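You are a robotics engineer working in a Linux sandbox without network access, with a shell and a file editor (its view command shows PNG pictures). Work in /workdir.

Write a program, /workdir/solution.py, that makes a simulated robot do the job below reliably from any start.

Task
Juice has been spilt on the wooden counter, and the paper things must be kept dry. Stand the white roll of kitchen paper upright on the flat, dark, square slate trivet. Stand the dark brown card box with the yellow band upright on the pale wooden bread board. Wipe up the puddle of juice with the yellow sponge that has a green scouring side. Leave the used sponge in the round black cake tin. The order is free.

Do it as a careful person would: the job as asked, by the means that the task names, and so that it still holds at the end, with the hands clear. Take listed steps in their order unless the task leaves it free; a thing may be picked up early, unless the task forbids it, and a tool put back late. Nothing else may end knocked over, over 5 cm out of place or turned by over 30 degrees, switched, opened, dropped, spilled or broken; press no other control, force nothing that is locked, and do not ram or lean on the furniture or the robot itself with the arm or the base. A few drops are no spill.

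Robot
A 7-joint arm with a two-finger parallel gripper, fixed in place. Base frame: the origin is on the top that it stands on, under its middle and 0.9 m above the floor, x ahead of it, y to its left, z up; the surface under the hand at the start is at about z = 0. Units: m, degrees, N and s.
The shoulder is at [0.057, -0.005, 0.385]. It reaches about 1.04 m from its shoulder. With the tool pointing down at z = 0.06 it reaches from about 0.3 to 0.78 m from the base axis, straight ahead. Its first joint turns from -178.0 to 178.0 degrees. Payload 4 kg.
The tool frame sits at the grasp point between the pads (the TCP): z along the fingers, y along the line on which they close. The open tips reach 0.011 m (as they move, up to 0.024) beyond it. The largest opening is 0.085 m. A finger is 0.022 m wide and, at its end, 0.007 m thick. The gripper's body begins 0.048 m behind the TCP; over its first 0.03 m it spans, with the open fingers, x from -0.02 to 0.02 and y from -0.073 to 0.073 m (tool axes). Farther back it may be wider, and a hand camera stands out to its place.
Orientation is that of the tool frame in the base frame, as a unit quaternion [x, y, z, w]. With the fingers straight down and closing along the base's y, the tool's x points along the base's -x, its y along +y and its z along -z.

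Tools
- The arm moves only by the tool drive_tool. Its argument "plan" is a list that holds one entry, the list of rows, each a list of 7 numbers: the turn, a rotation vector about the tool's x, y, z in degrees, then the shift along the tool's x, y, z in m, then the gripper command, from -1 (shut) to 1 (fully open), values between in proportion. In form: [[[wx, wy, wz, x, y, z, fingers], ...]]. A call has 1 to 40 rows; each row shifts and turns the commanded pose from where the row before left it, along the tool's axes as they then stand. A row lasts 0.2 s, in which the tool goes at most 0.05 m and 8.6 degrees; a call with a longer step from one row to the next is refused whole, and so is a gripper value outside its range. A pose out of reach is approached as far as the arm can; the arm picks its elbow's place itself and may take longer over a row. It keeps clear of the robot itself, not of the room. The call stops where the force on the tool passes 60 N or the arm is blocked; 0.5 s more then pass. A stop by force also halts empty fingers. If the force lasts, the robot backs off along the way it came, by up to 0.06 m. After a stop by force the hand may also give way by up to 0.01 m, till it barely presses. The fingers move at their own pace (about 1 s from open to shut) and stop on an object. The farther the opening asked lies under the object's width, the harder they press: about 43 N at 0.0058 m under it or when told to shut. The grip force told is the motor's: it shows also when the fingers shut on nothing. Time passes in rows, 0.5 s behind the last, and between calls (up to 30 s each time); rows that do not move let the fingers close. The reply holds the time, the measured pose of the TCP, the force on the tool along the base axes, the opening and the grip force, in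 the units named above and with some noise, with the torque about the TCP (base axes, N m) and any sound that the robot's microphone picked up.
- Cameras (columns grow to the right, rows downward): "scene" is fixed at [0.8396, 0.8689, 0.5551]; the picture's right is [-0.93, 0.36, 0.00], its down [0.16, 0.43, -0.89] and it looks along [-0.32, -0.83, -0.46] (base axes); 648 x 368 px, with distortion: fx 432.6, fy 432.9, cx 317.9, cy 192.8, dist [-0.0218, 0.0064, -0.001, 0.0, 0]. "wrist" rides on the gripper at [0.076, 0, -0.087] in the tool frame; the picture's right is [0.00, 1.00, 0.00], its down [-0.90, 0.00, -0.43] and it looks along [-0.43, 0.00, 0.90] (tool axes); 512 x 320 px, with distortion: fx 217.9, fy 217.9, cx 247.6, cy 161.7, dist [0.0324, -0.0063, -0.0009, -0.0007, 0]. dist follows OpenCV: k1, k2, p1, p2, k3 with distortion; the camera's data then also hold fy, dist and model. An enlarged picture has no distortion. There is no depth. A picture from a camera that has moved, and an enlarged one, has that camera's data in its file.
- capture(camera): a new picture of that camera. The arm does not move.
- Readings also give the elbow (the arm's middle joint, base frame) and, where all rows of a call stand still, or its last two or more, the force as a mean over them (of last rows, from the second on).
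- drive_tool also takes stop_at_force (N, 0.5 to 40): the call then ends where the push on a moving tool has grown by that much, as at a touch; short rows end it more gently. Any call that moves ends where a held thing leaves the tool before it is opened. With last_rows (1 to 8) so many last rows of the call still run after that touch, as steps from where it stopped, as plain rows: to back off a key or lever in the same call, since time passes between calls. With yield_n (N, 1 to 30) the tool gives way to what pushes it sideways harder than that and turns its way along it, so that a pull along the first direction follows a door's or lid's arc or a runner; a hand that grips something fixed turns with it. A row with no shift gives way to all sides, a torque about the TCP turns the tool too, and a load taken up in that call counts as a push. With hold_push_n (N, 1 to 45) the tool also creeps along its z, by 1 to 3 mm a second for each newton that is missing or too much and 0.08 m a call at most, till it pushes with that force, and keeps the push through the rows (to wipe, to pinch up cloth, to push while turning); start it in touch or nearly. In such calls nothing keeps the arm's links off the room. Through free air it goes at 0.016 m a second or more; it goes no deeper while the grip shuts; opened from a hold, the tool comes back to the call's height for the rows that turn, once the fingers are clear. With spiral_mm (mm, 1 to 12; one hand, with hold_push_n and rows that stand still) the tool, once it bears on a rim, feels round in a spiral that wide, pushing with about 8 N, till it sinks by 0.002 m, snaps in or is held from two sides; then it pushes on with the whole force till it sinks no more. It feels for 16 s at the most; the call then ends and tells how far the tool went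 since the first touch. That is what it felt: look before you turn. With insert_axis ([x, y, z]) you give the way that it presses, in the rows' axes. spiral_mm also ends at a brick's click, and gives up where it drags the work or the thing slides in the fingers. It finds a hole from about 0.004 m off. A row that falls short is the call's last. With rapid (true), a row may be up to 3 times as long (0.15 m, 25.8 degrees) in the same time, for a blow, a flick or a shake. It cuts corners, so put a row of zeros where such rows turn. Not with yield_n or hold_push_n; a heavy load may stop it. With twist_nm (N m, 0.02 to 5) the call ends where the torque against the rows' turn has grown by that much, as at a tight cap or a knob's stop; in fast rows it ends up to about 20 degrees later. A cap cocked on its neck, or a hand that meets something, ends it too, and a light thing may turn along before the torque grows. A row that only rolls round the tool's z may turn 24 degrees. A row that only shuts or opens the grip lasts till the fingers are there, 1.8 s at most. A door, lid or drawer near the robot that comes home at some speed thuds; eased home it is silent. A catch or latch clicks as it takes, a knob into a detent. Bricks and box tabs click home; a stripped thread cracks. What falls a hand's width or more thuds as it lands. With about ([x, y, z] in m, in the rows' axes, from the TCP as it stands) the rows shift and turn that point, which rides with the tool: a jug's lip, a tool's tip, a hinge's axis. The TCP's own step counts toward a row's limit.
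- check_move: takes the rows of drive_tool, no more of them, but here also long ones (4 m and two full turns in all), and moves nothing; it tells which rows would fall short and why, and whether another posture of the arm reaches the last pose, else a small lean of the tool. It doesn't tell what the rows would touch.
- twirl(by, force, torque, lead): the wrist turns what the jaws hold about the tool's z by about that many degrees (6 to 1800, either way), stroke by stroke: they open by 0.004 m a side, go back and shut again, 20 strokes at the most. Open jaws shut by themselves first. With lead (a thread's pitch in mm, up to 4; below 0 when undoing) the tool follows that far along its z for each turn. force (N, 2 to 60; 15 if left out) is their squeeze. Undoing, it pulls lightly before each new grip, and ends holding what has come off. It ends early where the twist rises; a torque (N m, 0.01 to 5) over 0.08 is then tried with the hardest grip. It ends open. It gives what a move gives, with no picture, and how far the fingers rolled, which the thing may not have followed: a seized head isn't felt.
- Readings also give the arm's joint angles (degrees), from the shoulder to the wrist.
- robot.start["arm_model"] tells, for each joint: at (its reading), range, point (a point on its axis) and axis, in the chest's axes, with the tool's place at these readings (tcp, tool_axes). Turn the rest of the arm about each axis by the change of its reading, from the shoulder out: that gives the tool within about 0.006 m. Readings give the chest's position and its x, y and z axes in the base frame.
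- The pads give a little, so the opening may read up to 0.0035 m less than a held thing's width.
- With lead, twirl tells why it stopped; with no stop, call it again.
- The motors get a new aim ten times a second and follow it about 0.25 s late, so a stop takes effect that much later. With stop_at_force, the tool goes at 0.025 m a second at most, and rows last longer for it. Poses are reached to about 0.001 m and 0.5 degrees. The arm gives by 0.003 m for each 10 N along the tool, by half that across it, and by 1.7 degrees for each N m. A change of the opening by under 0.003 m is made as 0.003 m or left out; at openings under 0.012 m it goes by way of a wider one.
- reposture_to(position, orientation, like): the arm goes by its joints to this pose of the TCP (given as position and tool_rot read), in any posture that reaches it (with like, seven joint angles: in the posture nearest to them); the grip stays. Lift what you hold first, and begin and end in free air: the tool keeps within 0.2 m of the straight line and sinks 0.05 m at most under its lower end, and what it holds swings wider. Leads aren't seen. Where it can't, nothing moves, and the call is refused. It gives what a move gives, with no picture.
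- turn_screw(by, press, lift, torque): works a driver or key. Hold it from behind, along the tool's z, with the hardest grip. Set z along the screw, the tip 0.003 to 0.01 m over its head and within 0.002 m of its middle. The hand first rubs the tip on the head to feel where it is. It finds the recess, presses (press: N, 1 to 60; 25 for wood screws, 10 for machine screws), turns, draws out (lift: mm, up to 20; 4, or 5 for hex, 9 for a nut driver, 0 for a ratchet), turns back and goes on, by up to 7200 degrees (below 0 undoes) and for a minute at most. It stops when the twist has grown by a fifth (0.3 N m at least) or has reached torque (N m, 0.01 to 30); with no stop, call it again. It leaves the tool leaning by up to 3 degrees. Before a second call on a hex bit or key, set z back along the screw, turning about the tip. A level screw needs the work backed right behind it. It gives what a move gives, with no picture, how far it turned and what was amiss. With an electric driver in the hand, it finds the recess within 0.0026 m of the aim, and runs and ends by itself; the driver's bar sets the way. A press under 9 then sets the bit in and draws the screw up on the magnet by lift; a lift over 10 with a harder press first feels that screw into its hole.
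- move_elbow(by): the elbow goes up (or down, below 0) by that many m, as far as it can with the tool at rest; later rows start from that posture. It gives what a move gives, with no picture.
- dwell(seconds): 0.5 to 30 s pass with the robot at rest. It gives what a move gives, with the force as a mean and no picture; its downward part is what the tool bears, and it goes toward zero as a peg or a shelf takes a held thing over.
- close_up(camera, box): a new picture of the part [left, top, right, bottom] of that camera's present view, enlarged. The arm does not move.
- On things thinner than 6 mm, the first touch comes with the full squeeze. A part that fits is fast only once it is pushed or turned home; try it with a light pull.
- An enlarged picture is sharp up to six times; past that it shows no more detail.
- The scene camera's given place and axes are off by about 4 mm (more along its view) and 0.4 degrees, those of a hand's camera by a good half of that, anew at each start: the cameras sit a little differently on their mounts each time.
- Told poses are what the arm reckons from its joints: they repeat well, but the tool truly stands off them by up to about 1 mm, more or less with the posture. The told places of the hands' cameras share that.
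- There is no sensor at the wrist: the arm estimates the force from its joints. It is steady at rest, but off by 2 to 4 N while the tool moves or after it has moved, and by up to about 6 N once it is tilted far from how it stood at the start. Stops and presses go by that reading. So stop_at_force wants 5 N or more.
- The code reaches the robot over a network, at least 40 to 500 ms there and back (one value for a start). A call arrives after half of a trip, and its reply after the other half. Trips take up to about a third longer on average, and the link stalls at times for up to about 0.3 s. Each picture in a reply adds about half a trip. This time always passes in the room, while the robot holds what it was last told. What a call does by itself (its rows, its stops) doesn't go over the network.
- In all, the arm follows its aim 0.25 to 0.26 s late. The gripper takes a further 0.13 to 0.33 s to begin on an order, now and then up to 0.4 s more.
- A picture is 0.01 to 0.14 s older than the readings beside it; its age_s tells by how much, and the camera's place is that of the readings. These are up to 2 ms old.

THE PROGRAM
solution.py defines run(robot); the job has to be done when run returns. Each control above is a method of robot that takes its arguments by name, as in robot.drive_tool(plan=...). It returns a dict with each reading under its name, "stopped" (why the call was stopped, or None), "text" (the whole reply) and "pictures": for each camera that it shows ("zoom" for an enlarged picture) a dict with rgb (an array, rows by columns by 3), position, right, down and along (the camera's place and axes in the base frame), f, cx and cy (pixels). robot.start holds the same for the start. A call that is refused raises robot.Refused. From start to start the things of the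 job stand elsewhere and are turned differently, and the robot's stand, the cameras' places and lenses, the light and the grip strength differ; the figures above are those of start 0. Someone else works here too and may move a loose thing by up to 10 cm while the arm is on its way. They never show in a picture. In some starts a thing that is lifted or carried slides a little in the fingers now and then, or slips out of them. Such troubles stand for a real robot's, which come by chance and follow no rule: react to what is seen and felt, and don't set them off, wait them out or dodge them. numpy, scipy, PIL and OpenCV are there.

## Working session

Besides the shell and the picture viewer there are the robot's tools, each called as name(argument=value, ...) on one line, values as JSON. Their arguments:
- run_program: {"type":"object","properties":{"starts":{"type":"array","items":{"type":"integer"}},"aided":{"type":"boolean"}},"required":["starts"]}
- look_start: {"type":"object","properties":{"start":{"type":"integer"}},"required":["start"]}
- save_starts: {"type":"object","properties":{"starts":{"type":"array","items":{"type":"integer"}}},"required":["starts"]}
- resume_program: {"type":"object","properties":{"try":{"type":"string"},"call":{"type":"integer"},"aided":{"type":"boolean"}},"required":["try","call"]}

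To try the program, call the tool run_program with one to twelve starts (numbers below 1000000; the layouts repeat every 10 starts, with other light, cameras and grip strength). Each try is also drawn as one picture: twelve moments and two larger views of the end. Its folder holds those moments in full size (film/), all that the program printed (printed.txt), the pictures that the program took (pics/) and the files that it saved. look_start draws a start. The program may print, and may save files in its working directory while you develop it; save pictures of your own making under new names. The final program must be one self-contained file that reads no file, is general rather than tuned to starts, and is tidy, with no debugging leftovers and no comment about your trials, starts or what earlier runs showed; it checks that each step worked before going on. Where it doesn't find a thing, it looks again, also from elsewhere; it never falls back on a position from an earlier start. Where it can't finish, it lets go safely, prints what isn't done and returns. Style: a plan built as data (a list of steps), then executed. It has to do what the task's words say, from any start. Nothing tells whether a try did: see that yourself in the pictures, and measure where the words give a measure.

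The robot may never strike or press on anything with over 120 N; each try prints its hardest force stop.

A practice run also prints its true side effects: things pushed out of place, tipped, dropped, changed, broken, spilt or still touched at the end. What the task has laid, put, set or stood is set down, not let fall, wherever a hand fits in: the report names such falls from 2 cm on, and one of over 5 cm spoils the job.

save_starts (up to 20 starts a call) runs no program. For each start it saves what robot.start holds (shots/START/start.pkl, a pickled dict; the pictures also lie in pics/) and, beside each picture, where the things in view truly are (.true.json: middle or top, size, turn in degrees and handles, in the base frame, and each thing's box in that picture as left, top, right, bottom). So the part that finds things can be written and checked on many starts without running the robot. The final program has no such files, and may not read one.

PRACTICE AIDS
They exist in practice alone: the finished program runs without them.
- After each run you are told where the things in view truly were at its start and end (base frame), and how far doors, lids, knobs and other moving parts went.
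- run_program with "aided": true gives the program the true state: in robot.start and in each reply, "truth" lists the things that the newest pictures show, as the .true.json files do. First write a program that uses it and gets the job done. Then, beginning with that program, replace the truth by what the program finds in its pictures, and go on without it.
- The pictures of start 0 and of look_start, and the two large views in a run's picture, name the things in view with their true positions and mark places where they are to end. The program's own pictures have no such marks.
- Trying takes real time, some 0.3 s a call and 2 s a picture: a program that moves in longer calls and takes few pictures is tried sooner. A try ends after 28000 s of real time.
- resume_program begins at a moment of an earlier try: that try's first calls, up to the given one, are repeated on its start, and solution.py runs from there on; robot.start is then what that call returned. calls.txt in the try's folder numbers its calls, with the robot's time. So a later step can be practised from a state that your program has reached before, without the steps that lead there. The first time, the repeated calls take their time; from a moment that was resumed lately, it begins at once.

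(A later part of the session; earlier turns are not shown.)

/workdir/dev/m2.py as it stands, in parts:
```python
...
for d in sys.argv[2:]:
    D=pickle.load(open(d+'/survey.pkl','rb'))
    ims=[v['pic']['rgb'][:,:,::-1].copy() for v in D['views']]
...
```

View /workdir/dev/a.png

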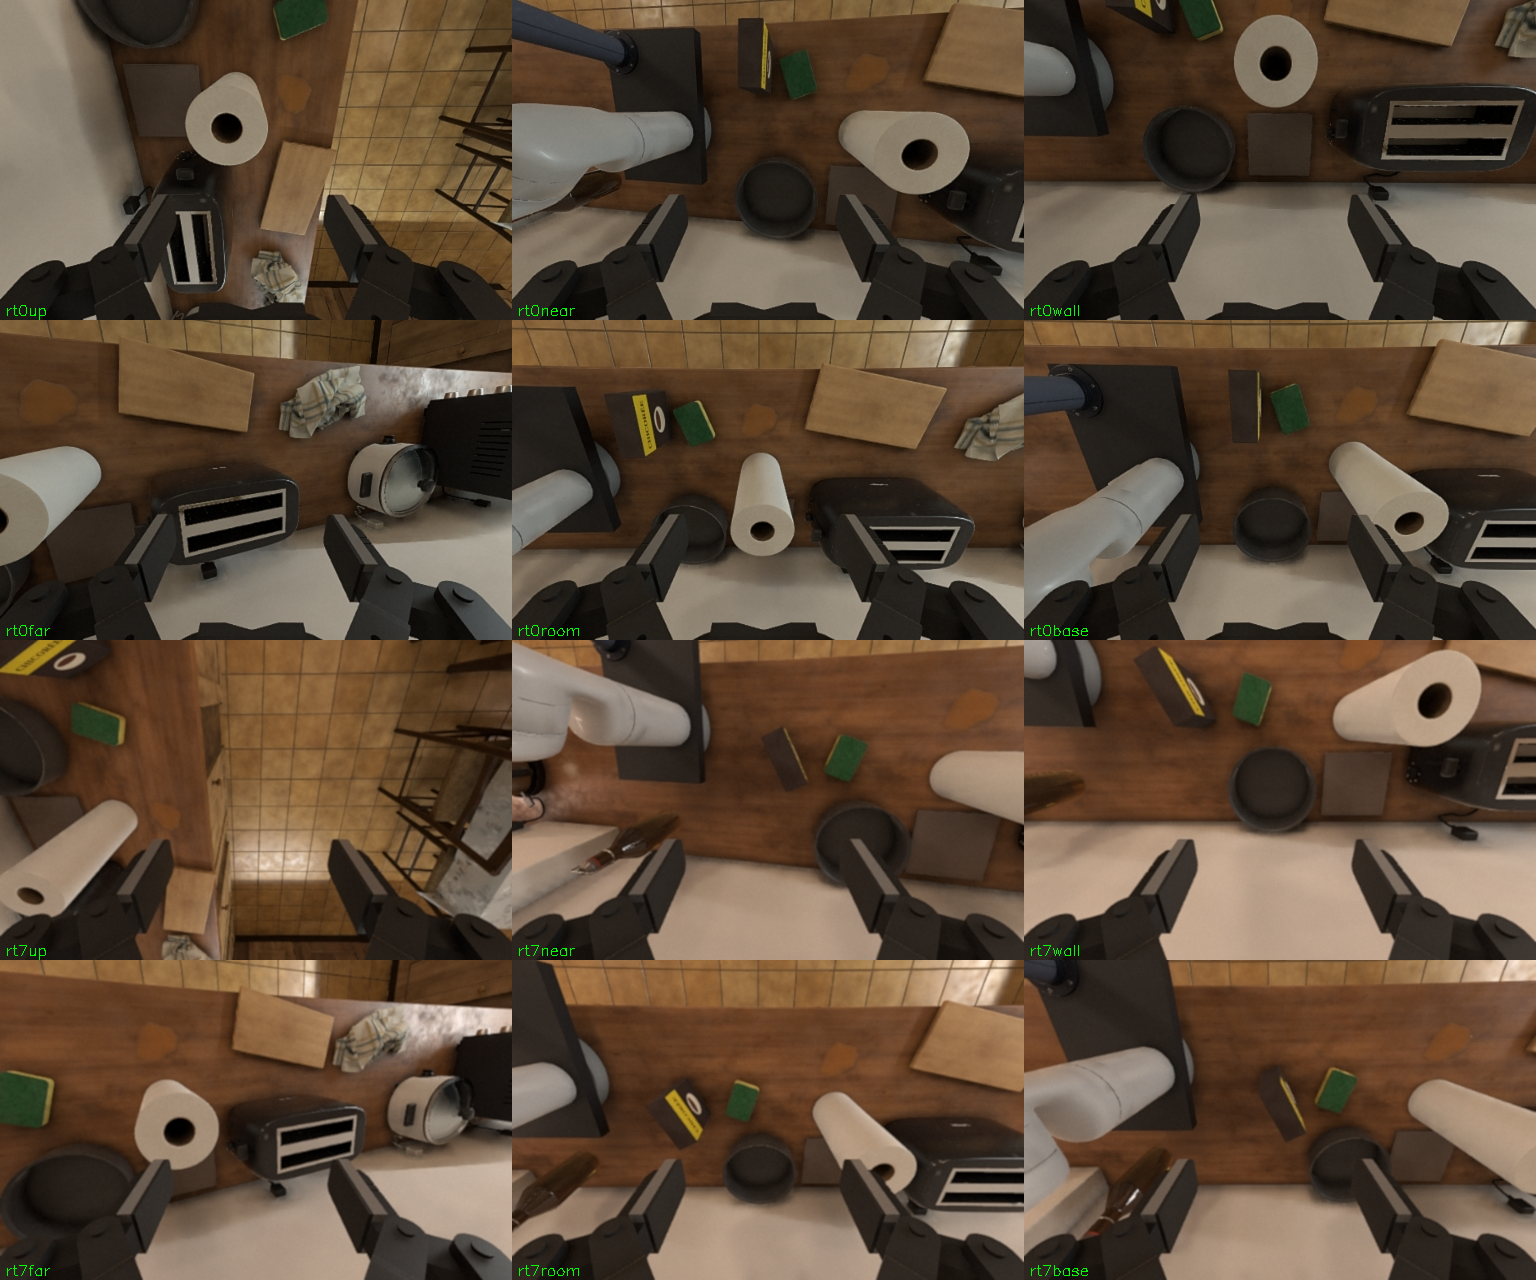

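View /workdir/dev/b.png

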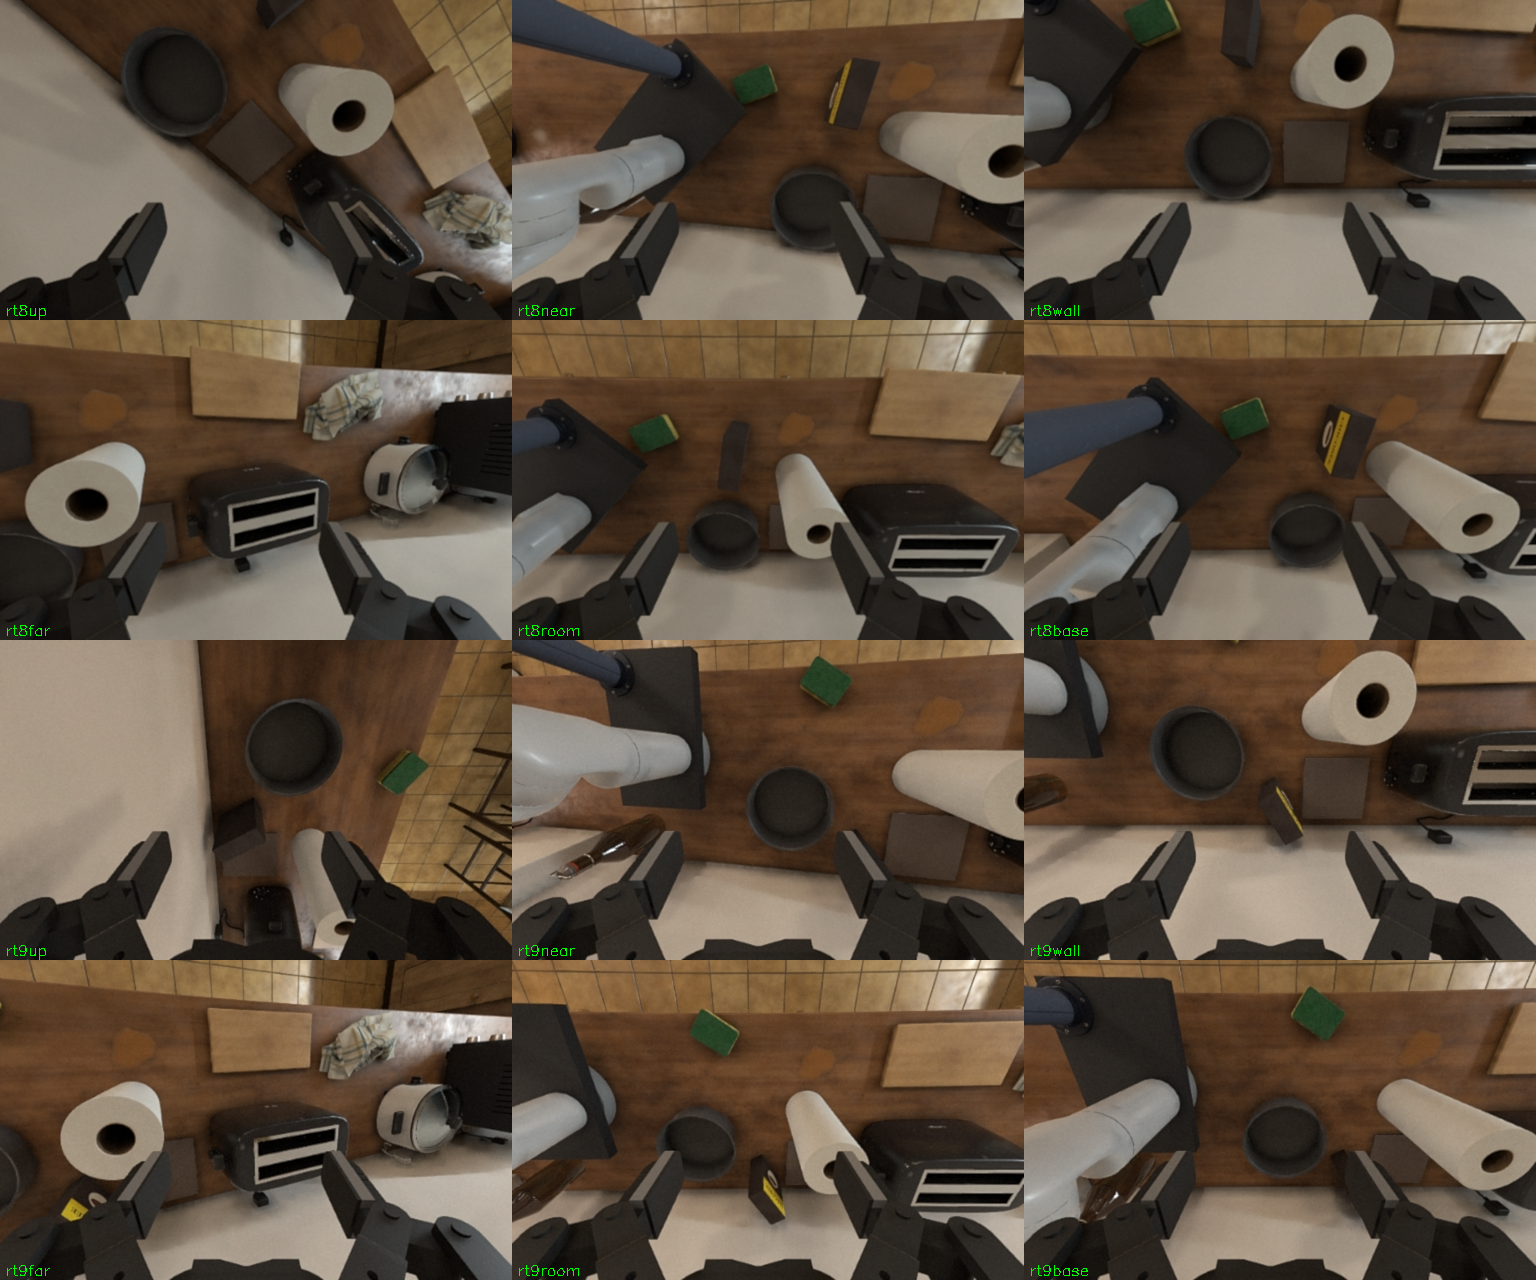

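```bash
cd /workdir; cat > dev/util.py <<'E'
import pickle,cv2,numpy as np
def project(pic,P):
    d=np.asarray(P,float)-pic['position']
    z=d@pic['along']; z=np.where(z>1e-3,z,np.nan)
    x=d@pic['right']/z; y=d@pic['down']/z
    if 'dist' in pic:
        k1,k2,p1,p2,k3=pic['dist']; r=x*x+y*y
        r=np.where(r<2.6,r,np.nan)
        g=1+r*(k1+r*(k2+r*k3))
        x,y=x*g+2*p1*x*y+p2*(r+2*x*x),y*g+p1*(r+2*y*y)+2*p2*x*y
    return np.stack([pic['f']*x+pic['cx'],pic.get('fy',pic['f'])*y+pic['cy']],-1)
def ortho(pic,z,x0,x1,y0,y1,res):
    X,Y=np.meshgrid(np.arange(x0,x1,res),np.arange(y1,y0,-res))
    uv=np.nan_to_num(project(pic,np.stack([X,Y,X*0+z],-1)),nan=-9).astype(np.float32)
    return cv2.remap(pic['rgb'],uv[...,0],uv[...,1],cv2.INTER_LINEAR)
def ray(pic,u,v):
    K=np.array([[pic['f'],0,pic['cx']],[0,pic.get('fy',pic['f']),pic['cy']],[0,0,1]])
    x,y=cv2.undistortPoints(np.array([[[u,v]]],float),K,np.array(pic.get('dist',np.zeros(5)))).ravel()
    d=x*pic['right']+y*pic['down']+pic['along']; return d/np.linalg.norm(d)
def tri(obs):
    A=0;b=0
    for pic,u,v in obs:
        d=ray(pic,u,v); M=np.eye(3)-np.outer(d,d); A=A+M; b=b+M@pic['position']
    return np.linalg.solve(A,b)
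E
cat > dev/t1.py <<'E'
import sys; sys.path.insert(0,'dev')
from util import *
out=[]
for run,idx in [('runs/003_start0',(1,5)),('runs/003_start8',(1,5))]:
    D=pickle.load(open(run+'/survey.pkl','rb')); row=[]
    for i in idx:
        im=ortho(D['views'][i]['pic'],0.10,-0.3,0.4,-0.3,0.4,0.001)[:,:,::-1].copy()
        im=np.clip(im*1.8,0,255).astype(np.uint8)
        for k in range(0,700,100):
            cv2.line(im,(k,0),(k,700),(0,255,0),1); cv2.line(im,(0,k),(700,k),(0,255,0),1)
            cv2.putText(im,'%.1f'%(k/1000-0.3),(k,12),0,0.4,(0,255,255)); cv2.putText(im,'%.1f'%(0.4-k/1000),(0,k),0,0.4,(0,255,255))
        row.append(im[:700,:700])
    out.append(np.hstack(row))
cv2.imwrite('dev/a.png',np.vstack(out))
E
python3 dev/t1.py
```

```text
(no output)
```

View /workdir/dev/a.png

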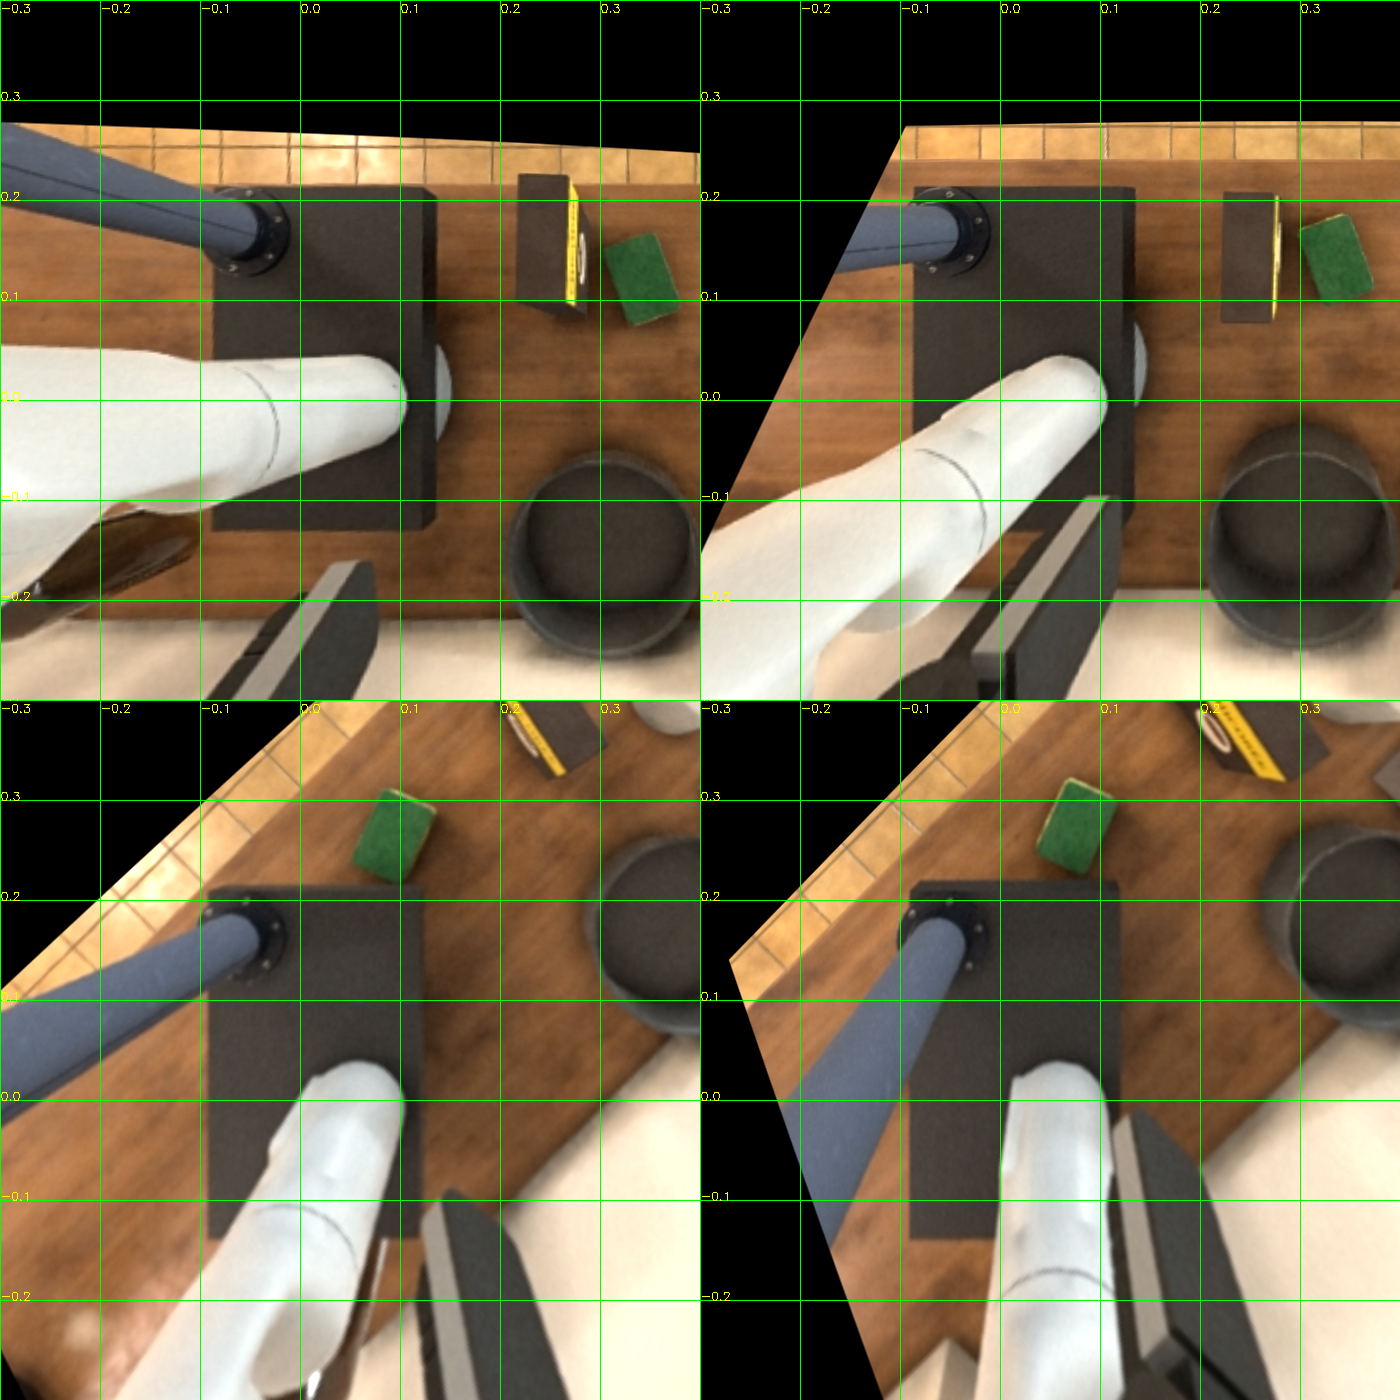

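```bash
cd /workdir; cat > dev/t1.py <<'E'
import sys; sys.path.insert(0,'dev')
from util import *
D=pickle.load(open('runs/003_start0/survey.pkl','rb'))
V={v['name']:v['pic'] for v in D['views']}
for n,u,v in [('near',356,72),('far',48,81),('room',250,100)]:
    d=ray(V[n],u,v); p=V[n]['position']; print(p-d*p[2]/d[2])
for u,v in [(236,63),(267,63),(210,61),(294,61)]:
    d=ray(V['wall'],u,v); p=V['wall']['position']; print(p-d*(p[2]-0.27)/d[2])
for u,v in [(60,181),(250,182),(500,182)]:
    d=ray(V['wall'],u,v); p=V['wall']['position']; print(p-d*(p[2])/d[2])
for u,v in [(150,47),(270,46),(450,46)]:
    d=ray(V['room'],u,v); p=V['room']['position']; print(p-d*(p[2])/d[2])
E
python3 dev/t1.py
cat > dev/simple.py <<'E'
import numpy as np, pickle, time
from scipy.spatial.transform import Rotation as Rot
def Rz(a): return Rot.from_euler('z',a,degrees=True)
DOWN=Rot.from_euler('x',180,degrees=True)   # tool x along +x
def ori(yaw,tilt=0):
    return Rz(yaw)*Rot.from_euler('y',-tilt,degrees=True)*DOWN
class A:
    def __init__(s,robot): s.r=robot; s.st=robot.start; s.g=1; s.out=[]
    def show(s,n=''):
        t=s.st
        print(n,t['clock'],t['position'],t['joint angles'],'F',t['contact_force'],t.get('mean force'),'T',t['torque'],'op',t['opening'],t['grip_force'],t['stopped'],[l for l in t['text'].split('\n') if l.split(':')[0] not in ('clock','position','tool_rot','contact_force','mean force','torque','opening','grip_force','joint angles','elbow','chest position','chest axes') and 'joints allow' not in l])
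    def go(s,*wps,step=0.04,**kw):
        p=np.array(s.st['position']); R=Rot.from_quat(s.st['tool_rot']); rows=[]
        for q,Q in wps:
            q=np.array(q,float); rv=(R.inv()*Q).as_rotvec()
            n=int(max(1,np.ceil(np.linalg.norm(q-p)/step),np.ceil(np.degrees(np.linalg.norm(rv))/8)))
            d=(q-p)/n
            for i in range(n):
                rows.append([*map(float,np.degrees(rv/n)),*map(float,R.inv().apply(d)),s.g]); R=R*Rot.from_rotvec(rv/n)
            p=q
        for i in range(0,len(rows),40):
            s.st=s.r.drive_tool(plan=[rows[i:i+40]],**kw)
            if s.st['stopped']: break
        s.show('go %s'%np.round(p,3))
    def grip(s,w):
        s.g=float(np.clip(w/0.0425-1,-1,1)); s.st=s.r.drive_tool(plan=[[[0,0,0,0,0,0,s.g]]]); s.show('grip %.3f'%w)
    def snap(s,n='',cam='wrist',box=None):
        r=s.r.capture(camera=cam) if box is None else s.r.close_up(camera=cam,box=box)
        s.out.append(dict(name=n,pic=list(r['pictures'].values())[0],truth=r.get('truth'),st={k:v for k,v in s.st.items() if k not in('pictures','truth')}))
        print('snap',n,[(t['name'],t['centre'],t.get('yaw'),t.get('tilt')) for t in r.get('truth',[]) if t['name'] in('kitchen roll','chicory box','sponge')])
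        pickle.dump(dict(views=s.out),open('survey.pkl','wb'))
E
cp dev/simple.py solution.py; cat >> solution.py <<'E'
def run(robot):
    a=A(robot)
    a.go(((0.496,0.029,0.42),ori(180)))
    a.st=robot.reposture_to(position=[0.4665,0.0,0.36],orientation=list(ori(90).as_quat()),like=[0,20,0,90,0,70,90]); a.show('repost')
    a.snap('hand','scene',[260,0,420,120])
    a.snap('preroll')
    a.grip(0.062)
    a.go(((0.4665,0,0.305),ori(90)))
    a.snap('preroll2')
    a.go(((0.4665,0,0.255),ori(90)),step=0.01,stop_at_force=6)
    a.grip(0.0)
    a.snap('hand','scene',[250,30,410,150])
    a.go(((0.4665,0,0.283),ori(90)),step=0.01)
    a.st=robot.dwell(seconds=0.5); a.show('dwell')
    a.snap('held')
    a.go(((0.4825,-0.17,0.283),ori(90)),step=0.02)
    a.snap('held2')
    a.go(((0.4825,-0.17,0.255),ori(90)),step=0.004,stop_at_force=6)
    a.grip(0.055)
    a.go(((0.4825,-0.17,0.36),ori(90)),step=0.02)
    a.snap('placed')
    a.go(((0.43,0.1,0.36),ori(90)))
    a.snap('puddle0')
    a.st=robot.dwell(seconds=30)
    a.snap('puddle1')
    a.go(((0.341,0.133,0.36),ori(110)))
    a.grip(0.075)
    a.snap('sponge')
E
```

```text
[0.50039554 0.13826783 0.        ]
[0.50242825 0.14050835 0.        ]
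[0.50848744 0.1379536  0.        ]
[ 0.48502498 -0.00074506  0.27      ]
[ 0.52475724 -0.00059243  0.27      ]
[0.45186009 0.00133229 0.27      ]
[0.55914257 0.00173804 0.27      ]
[-0.02383609 -0.27779941  0.        ]
[ 0.50743653 -0.27929964  0.        ]
[ 1.20023057 -0.2751563   0.        ]
[0.28091365 0.25376102 0.        ]
[0.5535624  0.25733951 0.        ]
[0.96060244 0.25323924 0.        ]
```

run_program(starts=[0], aided=true)

```text
start 0: the program ran to its end; ended at 59 s after 26 calls; force stops 0; side effects: table sponge was laid on the spill, not wiped over it; kitchen roll was let fall 3 cm into its place; picture: runs/004_start0/film.png
truly, at the start (base frame, m): kitchen roll middle [0.504, 0.0, 0.135], turned 180.0 degrees; trivet middle [0.52, -0.17, 0.004], turned 180.0 degrees; chicory box middle [0.253, 0.151, 0.08], turned 89.0 degrees; bread board middle [0.776, 0.165, 0.007], turned 169.0 degrees; sponge middle [0.341, 0.133, 0.016]; cake tin middle [0.3, -0.17, 0.038], turned -180.0 degrees; toaster lever middle [0.78, -0.1, 0.125], slid to -0.0 (shut 0.0, open 0.076); toaster middle [0.811, -0.1, 0.095], turned -90.0 degrees
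truly, at the end (base frame, m): kitchen roll middle [0.526, -0.171, 0.143], turned 178.0 degrees; trivet middle [0.52, -0.17, 0.004], turned -180.0 degrees; chicory box middle [0.253, 0.151, 0.08], turned 89.0 degrees; bread board middle [0.776, 0.165, 0.007], turned 169.0 degrees; sponge middle [0.341, 0.133, 0.016]; cake tin middle [0.3, -0.17, 0.038], turned -180.0 degrees
truly, parts that move: toaster lever slides from 0 (shut) to 76 (open) mm: -0 at the start, -0 to -0 on the way, -0 at the end; toaster browning dial turns from 0 (shut) to 250 (open) degrees: 100 at the start, 100 to 100 on the way, 100 at the end; toaster cancel button slides from 0 (shut) to 2 (open) mm: -0 at the start, -0 to -0 on the way, -0 at the end
 [-0.2, 1.6, -3.9] [-0.18, 1.6, -3.92] T [-0.23, 0.05, -0.14] op 0.0296 43.1 None []
snap held [('kitchen roll', [0.504, 0.0, 0.162], -180.0, 0), ('chicory box', [0.253, 0.151, 0.08], 89.0, 0), ('sponge', [0.341, 0.133, 0.016], None, None)]
go [ 0.482 -0.17   0.283] 17.8 [0.4828, -0.1702, 0.2823] [-21.6, 26.7, 0.8, 95.7, -0.6, 57.4, 112.7] F [0.8, 0.2, -2.9] None T [-0.04, 0.2, -0.06] op 0.0296 43.3 None []
snap held2 [('kitchen roll', [0.52, -0.17, 0.162], -180.0, 0), ('chicory box', [0.253, 0.151, 0.08], 89.0, 0), ('sponge', [0.341, 0.133, 0.016], None, None)]
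go [ 0.482 -0.17   0.255] 20.1 [0.4832, -0.1702, 0.2638] [-21.7, 28.2, 0.6, 97.3, -0.4, 54.3, 112.5] F [1.0, -0.2, -2.8] None T [0.13, 0.3, -0.09] op 0.0296 42.7 stopped in row 7: the force on the tool changed by as much as was asked; the commanded pose now lies on the row's line, as far along as the tool got ["stopped in row 7: the force on the tool changed by as much as was asked; the commanded pose now lies on the row's line, as far along as the tool got"]
grip 0.055 21.6 [0.4822, -0.1696, 0.2632] [-21.6, 28.2, 0.6, 97.5, -0.4, 54.2, 112.5] F [1.2, -0.3, -3.4] [1.21, -0.32, -2.73] T [0.08, 0.36, -0.04] op 0.055 0.0 None []
go [ 0.482 -0.17   0.36 ] 23.2 [0.4826, -0.1704, 0.3609] [-22.1, 22.0, 0.2, 87.4, -0.1, 70.2, 112.3] F [0.3, 0.1, -2.1] None T [-0.05, 0.14, -0.09] op 0.055 0.1 None []
snap placed [('kitchen roll', [0.526, -0.171, 0.143], 178.0, 0), ('chicory box', [0.253, 0.151, 0.08], 89.0, 0), ('sponge', [0.341, 0.133, 0.016], None, None)]
go [0.43 0.1  0.36] 25.5 [0.4308, 0.1005, 0.36] [6.5, 13.8, -10.6, 99.8, 2.8, 66.9, 71.9] F [0.8, 0.7, -2.0] None T [-0.13, 0.17, -0.01] op 0.055 0.0 None []
snap puddle0 [('kitchen roll', [0.526, -0.171, 0.143], 178.0, 0), ('chicory box', [0.253, 0.151, 0.08], 89.0, 0), ('sponge', [0.341, 0.133, 0.016], None, None)]
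snap puddle1 [('kitchen roll', [0.526, -0.171, 0.143], 178.0, 0), ('chicory box', [0.253, 0.151, 0.08], 89.0, 0), ('sponge', [0.341, 0.133, 0.016], None, None)]
go [0.341 0.133 0.36 ] 57.9 [0.3408, 0.1328, 0.3595] [9.3, 4.2, -17.0, 111.6, 1.5, 64.2, 83.2] F [0.2, 0.4, -2.5] None T [-0.1, 0.14, -0.13] op 0.055 0.1 None []
grip 0.075 59.1 [0.3411, 0.1326, 0.3595] [9.3, 4.2, -16.9, 111.6, 1.5, 64.2, 83.2] F [0.2, 0.3, -2.5] [0.21, 0.33, -2.51] T [-0.1, 0.14, -0.12] op 0.0749 0.1 None []
snap sponge [('kitchen roll', [0.526, -0.171, 0.143], 178.0, 0), ('chicory box', [0.253, 0.151, 0.08], 89.0, 0), ('sponge', [0.341, 0.133, 0.016], None, None)]
```

```bash
cd /workdir; head -14 runs/004_start0/printed.txt; cat > dev/m3.py <<'E'
import pickle,cv2,numpy as np,sys
D=pickle.load(open(sys.argv[1]+'/survey.pkl','rb'))
ims=[]
for v in D['views']:
    im=v['pic']['rgb'][:,:,::-1].copy(); s=min(640/im.shape[1],400/im.shape[0]); im=cv2.resize(im,None,fx=s,fy=s)
    c=np.zeros((400,640,3),np.uint8); c[:im.shape[0],:im.shape[1]]=im[:400,:640]
    cv2.putText(c,v['name'],(5,395),0,0.6,(0,255,0),1); ims.append(c)
while len(ims)%3: ims.append(ims[0]*0)
cv2.imwrite('dev/a.png',np.vstack([np.hstack(ims[i:i+3]) for i in range(0,len(ims),3)]))
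E
python3 dev/m3.py runs/004_start0
```

```text
go [0.496 0.029 0.42 ] 1.0 [0.4962, 0.029, 0.4208] [-31.3, 26.3, -55.1, 81.3, 21.4, 83.2, 156.6] F [0.7, 0.4, -2.0] None T [-0.11, 0.16, -0.19] op 0.085 0.1 None []
repost 5.2 [0.4663, -0.0003, 0.3599] [-2.1, 16.0, -2.4, 96.4, 0.7, 67.6, 89.4] F [-0.5, -0.2, -2.2] None T [0.02, -0.03, -0.1] op 0.085 0.1 None []
snap hand [('kitchen roll', [0.504, 0.0, 0.135], 180.0, 0), ('chicory box', [0.253, 0.151, 0.08], 89.0, 0), ('sponge', [0.341, 0.133, 0.016], None, None)]
snap preroll [('kitchen roll', [0.504, 0.0, 0.135], 180.0, 0), ('chicory box', [0.253, 0.151, 0.08], 89.0, 0), ('sponge', [0.341, 0.133, 0.016], None, None)]
grip 0.062 7.0 [0.4664, -0.0002, 0.3601] [-2.1, 16.0, -2.5, 96.4, 0.7, 67.6, 89.5] F [-0.5, -0.2, -2.3] [-0.51, -0.22, -2.27] T [0.02, -0.02, -0.1] op 0.0624 0.0 None []
go [0.466 0.    0.305] 8.0 [0.4665, 0.0, 0.3048] [-2.2, 19.6, -2.7, 102.5, 1.1, 57.9, 89.1] F [0.3, -0.3, -0.9] None T [-0.02, 0.07, -0.01] op 0.0624 0.1 None []
snap preroll2 [('kitchen roll', [0.504, 0.0, 0.135], 180.0, 0), ('chicory box', [0.253, 0.151, 0.08], 89.0, 0), ('sponge', [0.341, 0.133, 0.016], None, None)]
go [0.466 0.    0.255] 11.0 [0.4668, 0.0003, 0.2551] [-2.2, 23.8, -2.8, 107.1, 1.5, 49.1, 88.7] F [-0.6, 1.1, -0.8] None T [-0.19, 0.12, -0.1] op 0.0624 0.1 None []
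grip 0.000 12.6 [0.4667, 0.0002, 0.2556] [-2.2, 23.9, -2.8, 106.8, 1.5, 49.6, 88.7] F [-0.1, 0.2, 1.1] [-0.58, 0.99, -0.22] T [-0.19, 0.28, -0.09] op 0.03 42.3 None []
snap hand [('kitchen roll', [0.504, 0.0, 0.135], -180.0, 0), ('chicory box', [0.253, 0.151, 0.08], 89.0, 0), ('sponge', [0.341, 0.133, 0.016], None, None)]
go [0.466 0.    0.283] 14.1 [0.4666, 0.0001, 0.2822] [-2.5, 21.4, -3.1, 104.7, 1.4, 54.0, 88.8] F [-0.2, 1.6, -3.9] None T [-0.2, 0.03, -0.17] op 0.0296 42.2 None []
dwell 15.2 [0.4665, 0.0001, 0.2826] [-2.5, 21.4, -3.1, 104.7, 1.4, 54.1, 88.8] F [-0.2, 1.6, -3.9] [-0.18, 1.6, -3.92] T [-0.23, 0.05, -0.14] op 0.0296 43.1 None []
snap held [('kitchen roll', [0.504, 0.0, 0.162], -180.0, 0), ('chicory box', [0.253, 0.151, 0.08], 89.0, 0), ('sponge', [0.341, 0.133, 0.016], None, None)]
go [ 0.482 -0.17   0.283] 17.8 [0.4828, -0.1702, 0.2823] [-21.6, 26.7, 0.8, 95.7, -0.6, 57.4, 112.7] F [0.8, 0.2, -2.9] None T [-0.04, 0.2, -0.06] op 0.0296 43.3 None []
```

View /workdir/dev/a.png

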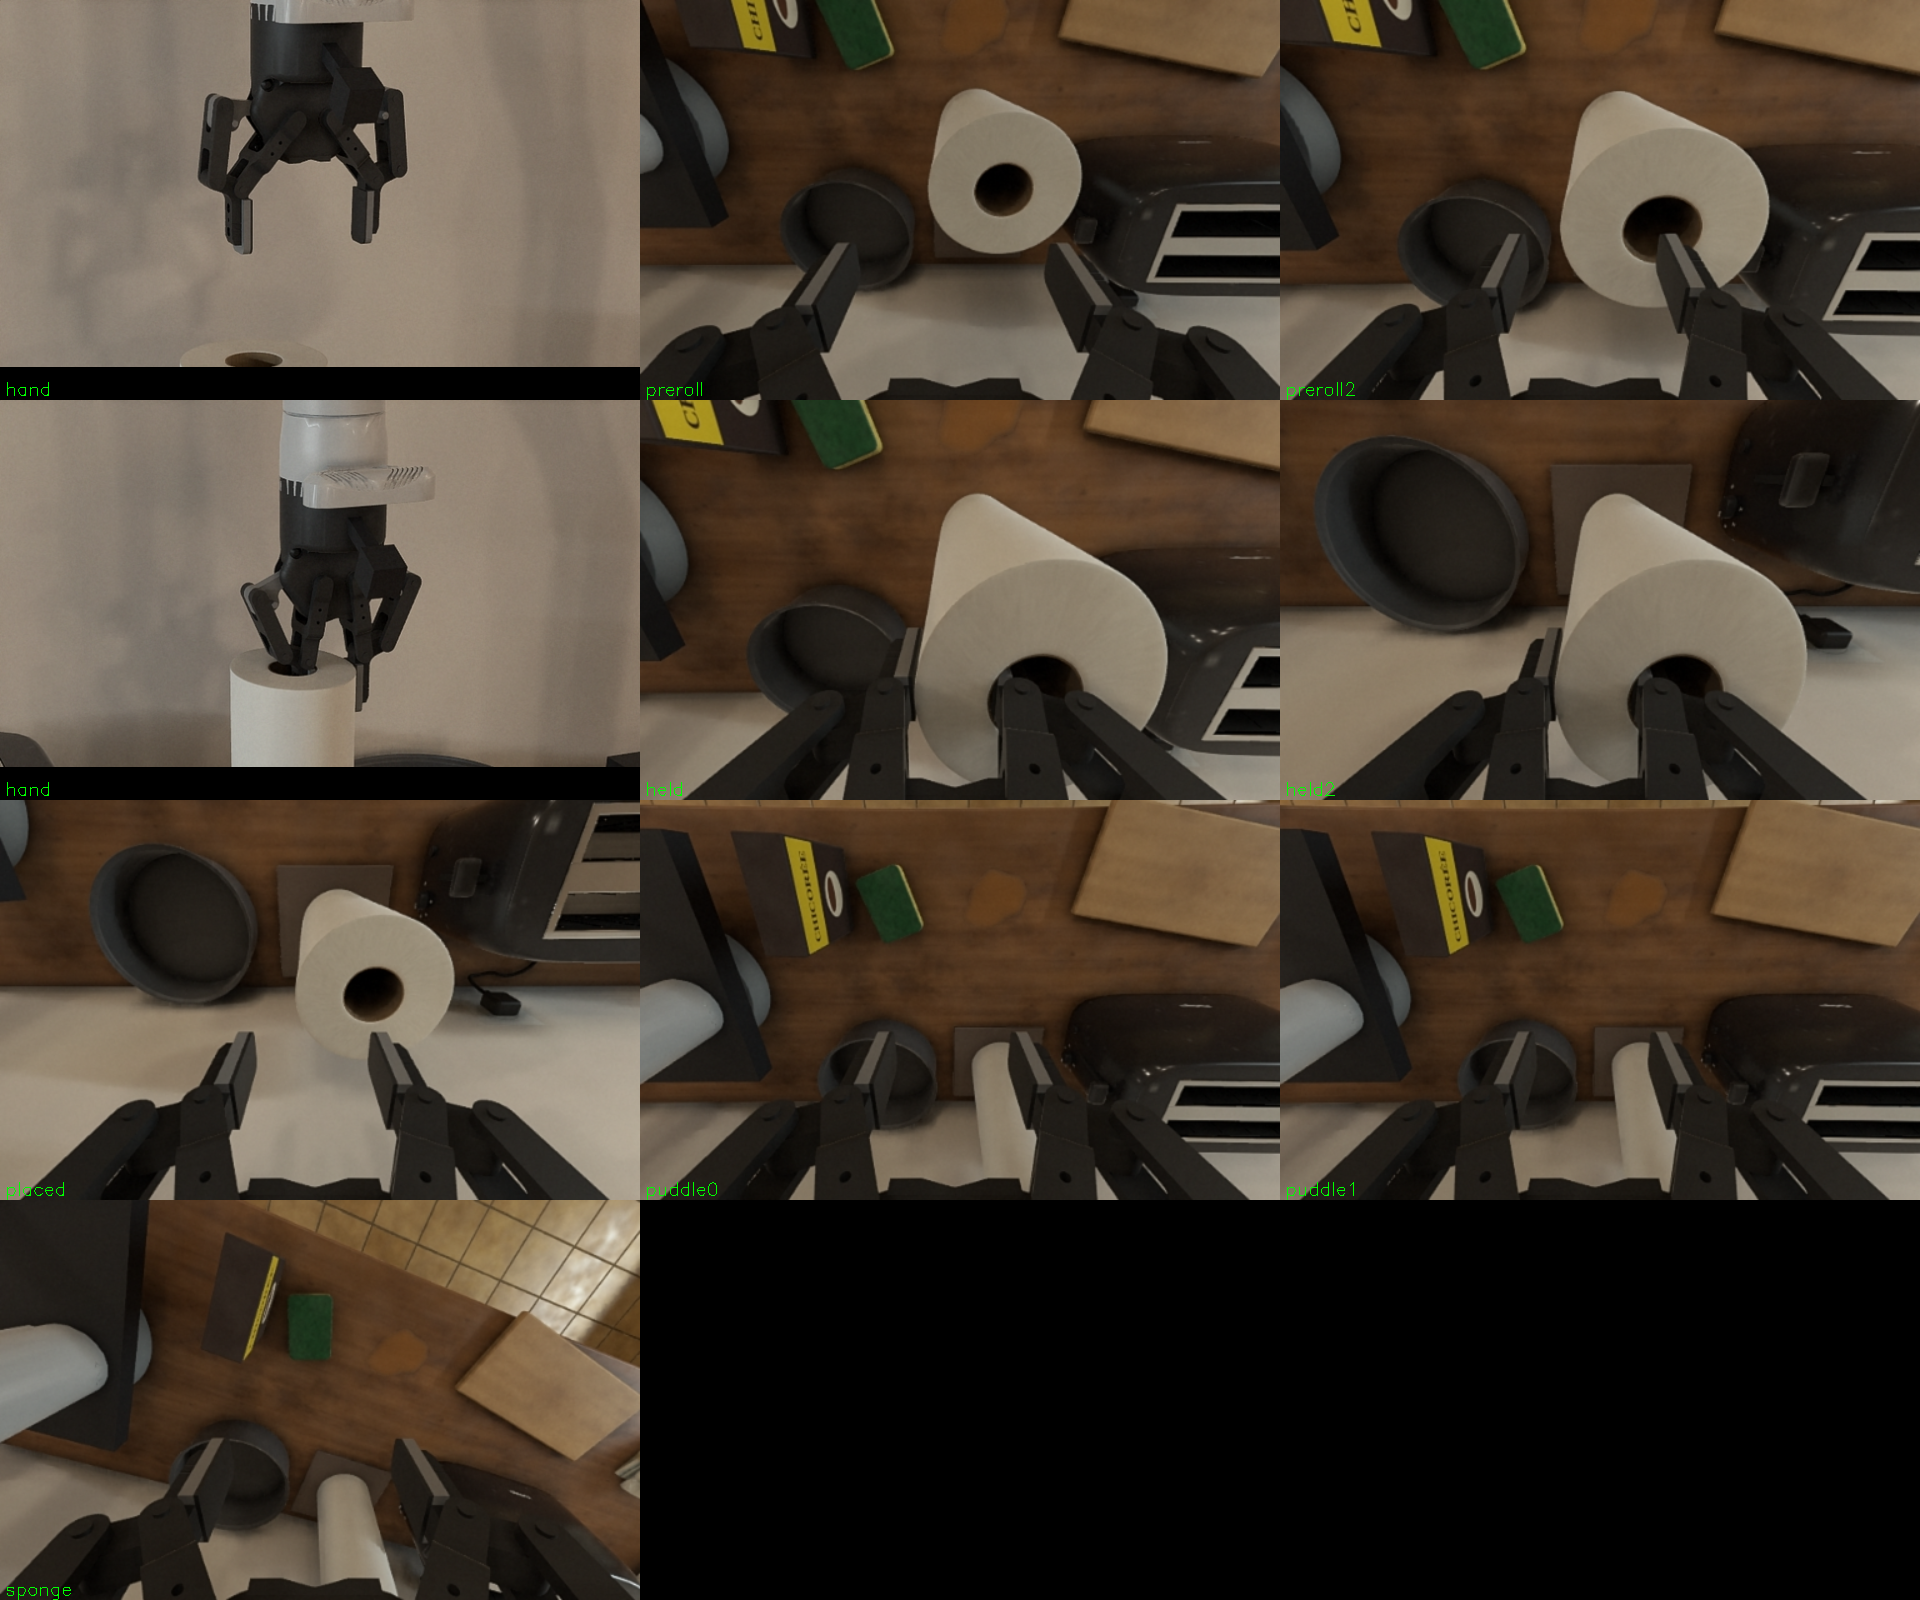

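```bash
cd /workdir; cat runs/004_start0/calls.txt | sed -n 10,22p; cp dev/simple.py solution.py; cat >> solution.py <<'E'
def tr(a): print('   ',[(t['name'],t['centre'],t.get('yaw'),t.get('tilt')) for t in a.st.get('truth',[]) if t['name'] in('kitchen roll','trivet')])
def run(robot):
    a=A(robot); a.show(); tr(a)
    a.grip(0.055); tr(a)
    a.snap('open')
    a.snap('open','scene',[250,80,370,170])
    for z in np.arange(0.27,0.33,0.008):
        a.go(((0.4825,-0.17,z),ori(90)),step=0.02); tr(a)
    a.snap('up')
E
```

```text
10 12.8 s close_up
11 14.1 s drive_tool
12 15.2 s dwell
13 15.3 s capture
14 17.8 s drive_tool
15 18.0 s capture
16 20.1 s drive_tool
17 21.6 s drive_tool
18 23.2 s drive_tool
19 23.4 s capture
20 25.5 s drive_tool
21 25.6 s capture
22 56.3 s dwell
```

resume_program(try="004_start0", call=16, aided=true)

```text
start 0: the program ran to its end; ended at 29 s after 12 calls; force stops 0; side effects: table sponge was laid on the spill, not wiped over it; picture: runs/005_start0/film.png
truly, at the start (base frame, m): kitchen roll middle [0.504, 0.0, 0.135], turned 180.0 degrees; trivet middle [0.52, -0.17, 0.004], turned 180.0 degrees; chicory box middle [0.253, 0.151, 0.08], turned 89.0 degrees; bread board middle [0.776, 0.165, 0.007], turned 169.0 degrees; sponge middle [0.341, 0.133, 0.016]; cake tin middle [0.3, -0.17, 0.038], turned -180.0 degrees; toaster lever middle [0.78, -0.1, 0.125], slid to -0.0 (shut 0.0, open 0.076); toaster middle [0.811, -0.1, 0.095], turned -90.0 degrees
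truly, at the end (base frame, m): kitchen roll middle [0.526, -0.17, 0.143], turned 180.0 degrees; trivet middle [0.52, -0.17, 0.004], turned 180.0 degrees; chicory box middle [0.253, 0.151, 0.08], turned 89.0 degrees; bread board middle [0.776, 0.165, 0.007], turned 169.0 degrees; sponge middle [0.341, 0.133, 0.016]; cake tin middle [0.3, -0.17, 0.038], turned -180.0 degrees; toaster browning dial middle [0.641, -0.13, 0.038], turned to 100.0 degrees (shut 0.0, open 250.0); toaster cancel button middle [0.644, -0.07, 0.038], slid to -0.0 (shut 0.0, open 0.002); toaster lever middle [0.78, -0.1, 0.125], slid to -0.0 (shut 0.0, open 0.076); toaster plug middle [0.76, -0.277, 0.09], turned -180.0 degrees; toaster middle [0.811, -0.1, 0.095], turned -90.0 degrees
truly, parts that move: toaster lever slides from 0 (shut) to 76 (open) mm: -0 at the start, -0 to -0 on the way, -0 at the end; toaster browning dial turns from 0 (shut) to 250 (open) degrees: 100 at the start, 100 to 100 on the way, 100 at the end; toaster cancel button slides from 0 (shut) to 2 (open) mm: -0 at the start, -0 to -0 on the way, -0 at the end
ge', [0.341, 0.133, 0.016], None, None)]
snap open [('kitchen roll', [0.528, -0.17, 0.146], -180.0, 1), ('chicory box', [0.253, 0.151, 0.08], 89.0, 0), ('sponge', [0.341, 0.133, 0.016], None, None)]
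go [ 0.482 -0.17   0.27 ] 22.8 [0.4822, -0.1709, 0.2709] [-21.9, 27.5, 0.6, 96.9, -0.4, 55.3, 112.6] F [-0.7, 0.5, -1.9] None T [-0.06, -0.11, -0.14] op 0.055 0.0 None []
    [('kitchen roll', [0.526, -0.17, 0.143], 180.0, 0), ('trivet', [0.52, -0.17, 0.004], 180.0, 0)]
go [ 0.482 -0.17   0.278] 23.8 [0.4831, -0.1694, 0.2777] [-21.7, 27.3, 0.5, 95.7, -0.4, 57.2, 112.4] F [0.3, 1.2, -2.4] None T [-0.29, 0.03, -0.1] op 0.055 0.1 None []
    [('kitchen roll', [0.526, -0.17, 0.143], 180.0, 0), ('trivet', [0.52, -0.17, 0.004], 180.0, 0)]
go [ 0.482 -0.17   0.286] 24.6 [0.4819, -0.1705, 0.286] [-21.9, 26.7, 0.5, 95.1, -0.3, 58.5, 112.5] F [0.2, 0.9, -2.4] None T [-0.23, 0.09, -0.06] op 0.055 0.1 None []
    [('kitchen roll', [0.526, -0.17, 0.143], 180.0, 0), ('trivet', [0.52, -0.17, 0.004], 180.0, 0)]
go [ 0.482 -0.17   0.294] 25.5 [0.4828, -0.1694, 0.2944] [-21.8, 25.8, 0.4, 94.8, -0.3, 59.1, 112.3] F [0.6, 0.7, -2.4] None T [-0.18, 0.13, 0.01] op 0.055 0.1 None []
    [('kitchen roll', [0.526, -0.17, 0.143], 180.0, 0), ('trivet', [0.52, -0.17, 0.004], 180.0, 0)]
go [ 0.482 -0.17   0.302] 26.3 [0.4826, -0.1696, 0.3015] [-21.8, 25.6, 0.4, 93.6, -0.3, 61.0, 112.3] F [1.0, 0.9, -2.4] None T [-0.18, 0.22, 0.05] op 0.055 0.2 None []
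    [('kitchen roll', [0.526, -0.17, 0.143], 180.0, 0), ('trivet', [0.52, -0.17, 0.004], 180.0, 0)]
go [ 0.482 -0.17   0.31 ] 27.1 [0.482, -0.1708, 0.3102] [-22.0, 25.0, 0.4, 92.8, -0.3, 62.4, 112.5] F [0.8, 0.6, -2.3] None T [-0.07, 0.16, -0.14] op 0.055 0.1 None []
    [('kitchen roll', [0.526, -0.17, 0.143], 180.0, 0), ('trivet', [0.52, -0.17, 0.004], 180.0, 0)]
go [ 0.482 -0.17   0.318] 28.0 [0.4834, -0.1699, 0.3186] [-21.8, 24.6, 0.3, 91.7, -0.2, 63.8, 112.3] F [0.1, -0.1, -2.3] None T [0.05, 0.15, -0.1] op 0.055 0.1 None []
    [('kitchen roll', [0.526, -0.17, 0.143], 180.0, 0), ('trivet', [0.52, -0.17, 0.004], 180.0, 0)]
go [ 0.482 -0.17   0.326] 28.9 [0.4824, -0.1695, 0.3258] [-21.4, 23.7, 0.4, 91.7, 0.3, 64.2, 111.7] F [-0.1, 0.0, -1.8] None T [0.02, 0.07, -0.2] op 0.055 0.0 None []
    [('kitchen roll', [0.526, -0.17, 0.143], 180.0, 0), ('trivet', [0.52, -0.17, 0.004], 180.0, 0)]
snap up [('kitchen roll', [0.526, -0.17, 0.143], 180.0, 0), ('chicory box', [0.253, 0.151, 0.08], 89.0, 0), ('sponge', [0.341, 0.133, 0.016], None, None)]
```

```bash
cd /workdir; cp dev/simple.py solution.py; cat >> solution.py <<'E'
def tr(a): return [(t['centre'],t.get('yaw'),t.get('tilt')) for t in a.st.get('truth',[]) if t['name'] in('kitchen roll',)][0]
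def run(robot):
    a=A(robot); a.show=lambda n='':None
    for tilt,z in [(0,0.272),(0,0.267),(0,0.262),(0,0.255),(15,0.269),(25,0.269)]:
        c=tr(a)[0]
        a.go(((c[0]-0.0385,c[1],0.31),ori(90,tilt)))
        a.grip(0.042)
        a.go(((c[0]-0.0385,c[1],z),ori(90,tilt)),step=0.01)
        print('tilt,z',tilt,z,c,tr(a),a.st['contact_force'])
        a.grip(0.0); print('   shut',a.st['opening'],tr(a))
        if z!=0.262 and z!=0.255:
            a.go(((c[0]-0.0385,c[1],z+0.02),ori(90,tilt)),step=0.01); a.st=robot.dwell(seconds=2); print('   lifted',a.st['opening'],tr(a))
            a.go(((c[0]-0.0385,c[1],z),ori(90,tilt)),step=0.01)
        for w in (0.038,0.042,0.046,0.05,0.054,0.058,0.062):
            a.grip(w); print('   ',w,a.st['opening'],tr(a))
            if abs(tr(a)[0][0]-c[0])>0.0025: break
        a.grip(0.04)
        a.go(((c[0]-0.0385,c[1],0.31),ori(90,tilt)),step=0.01)
E
```

```text
(no output)
```

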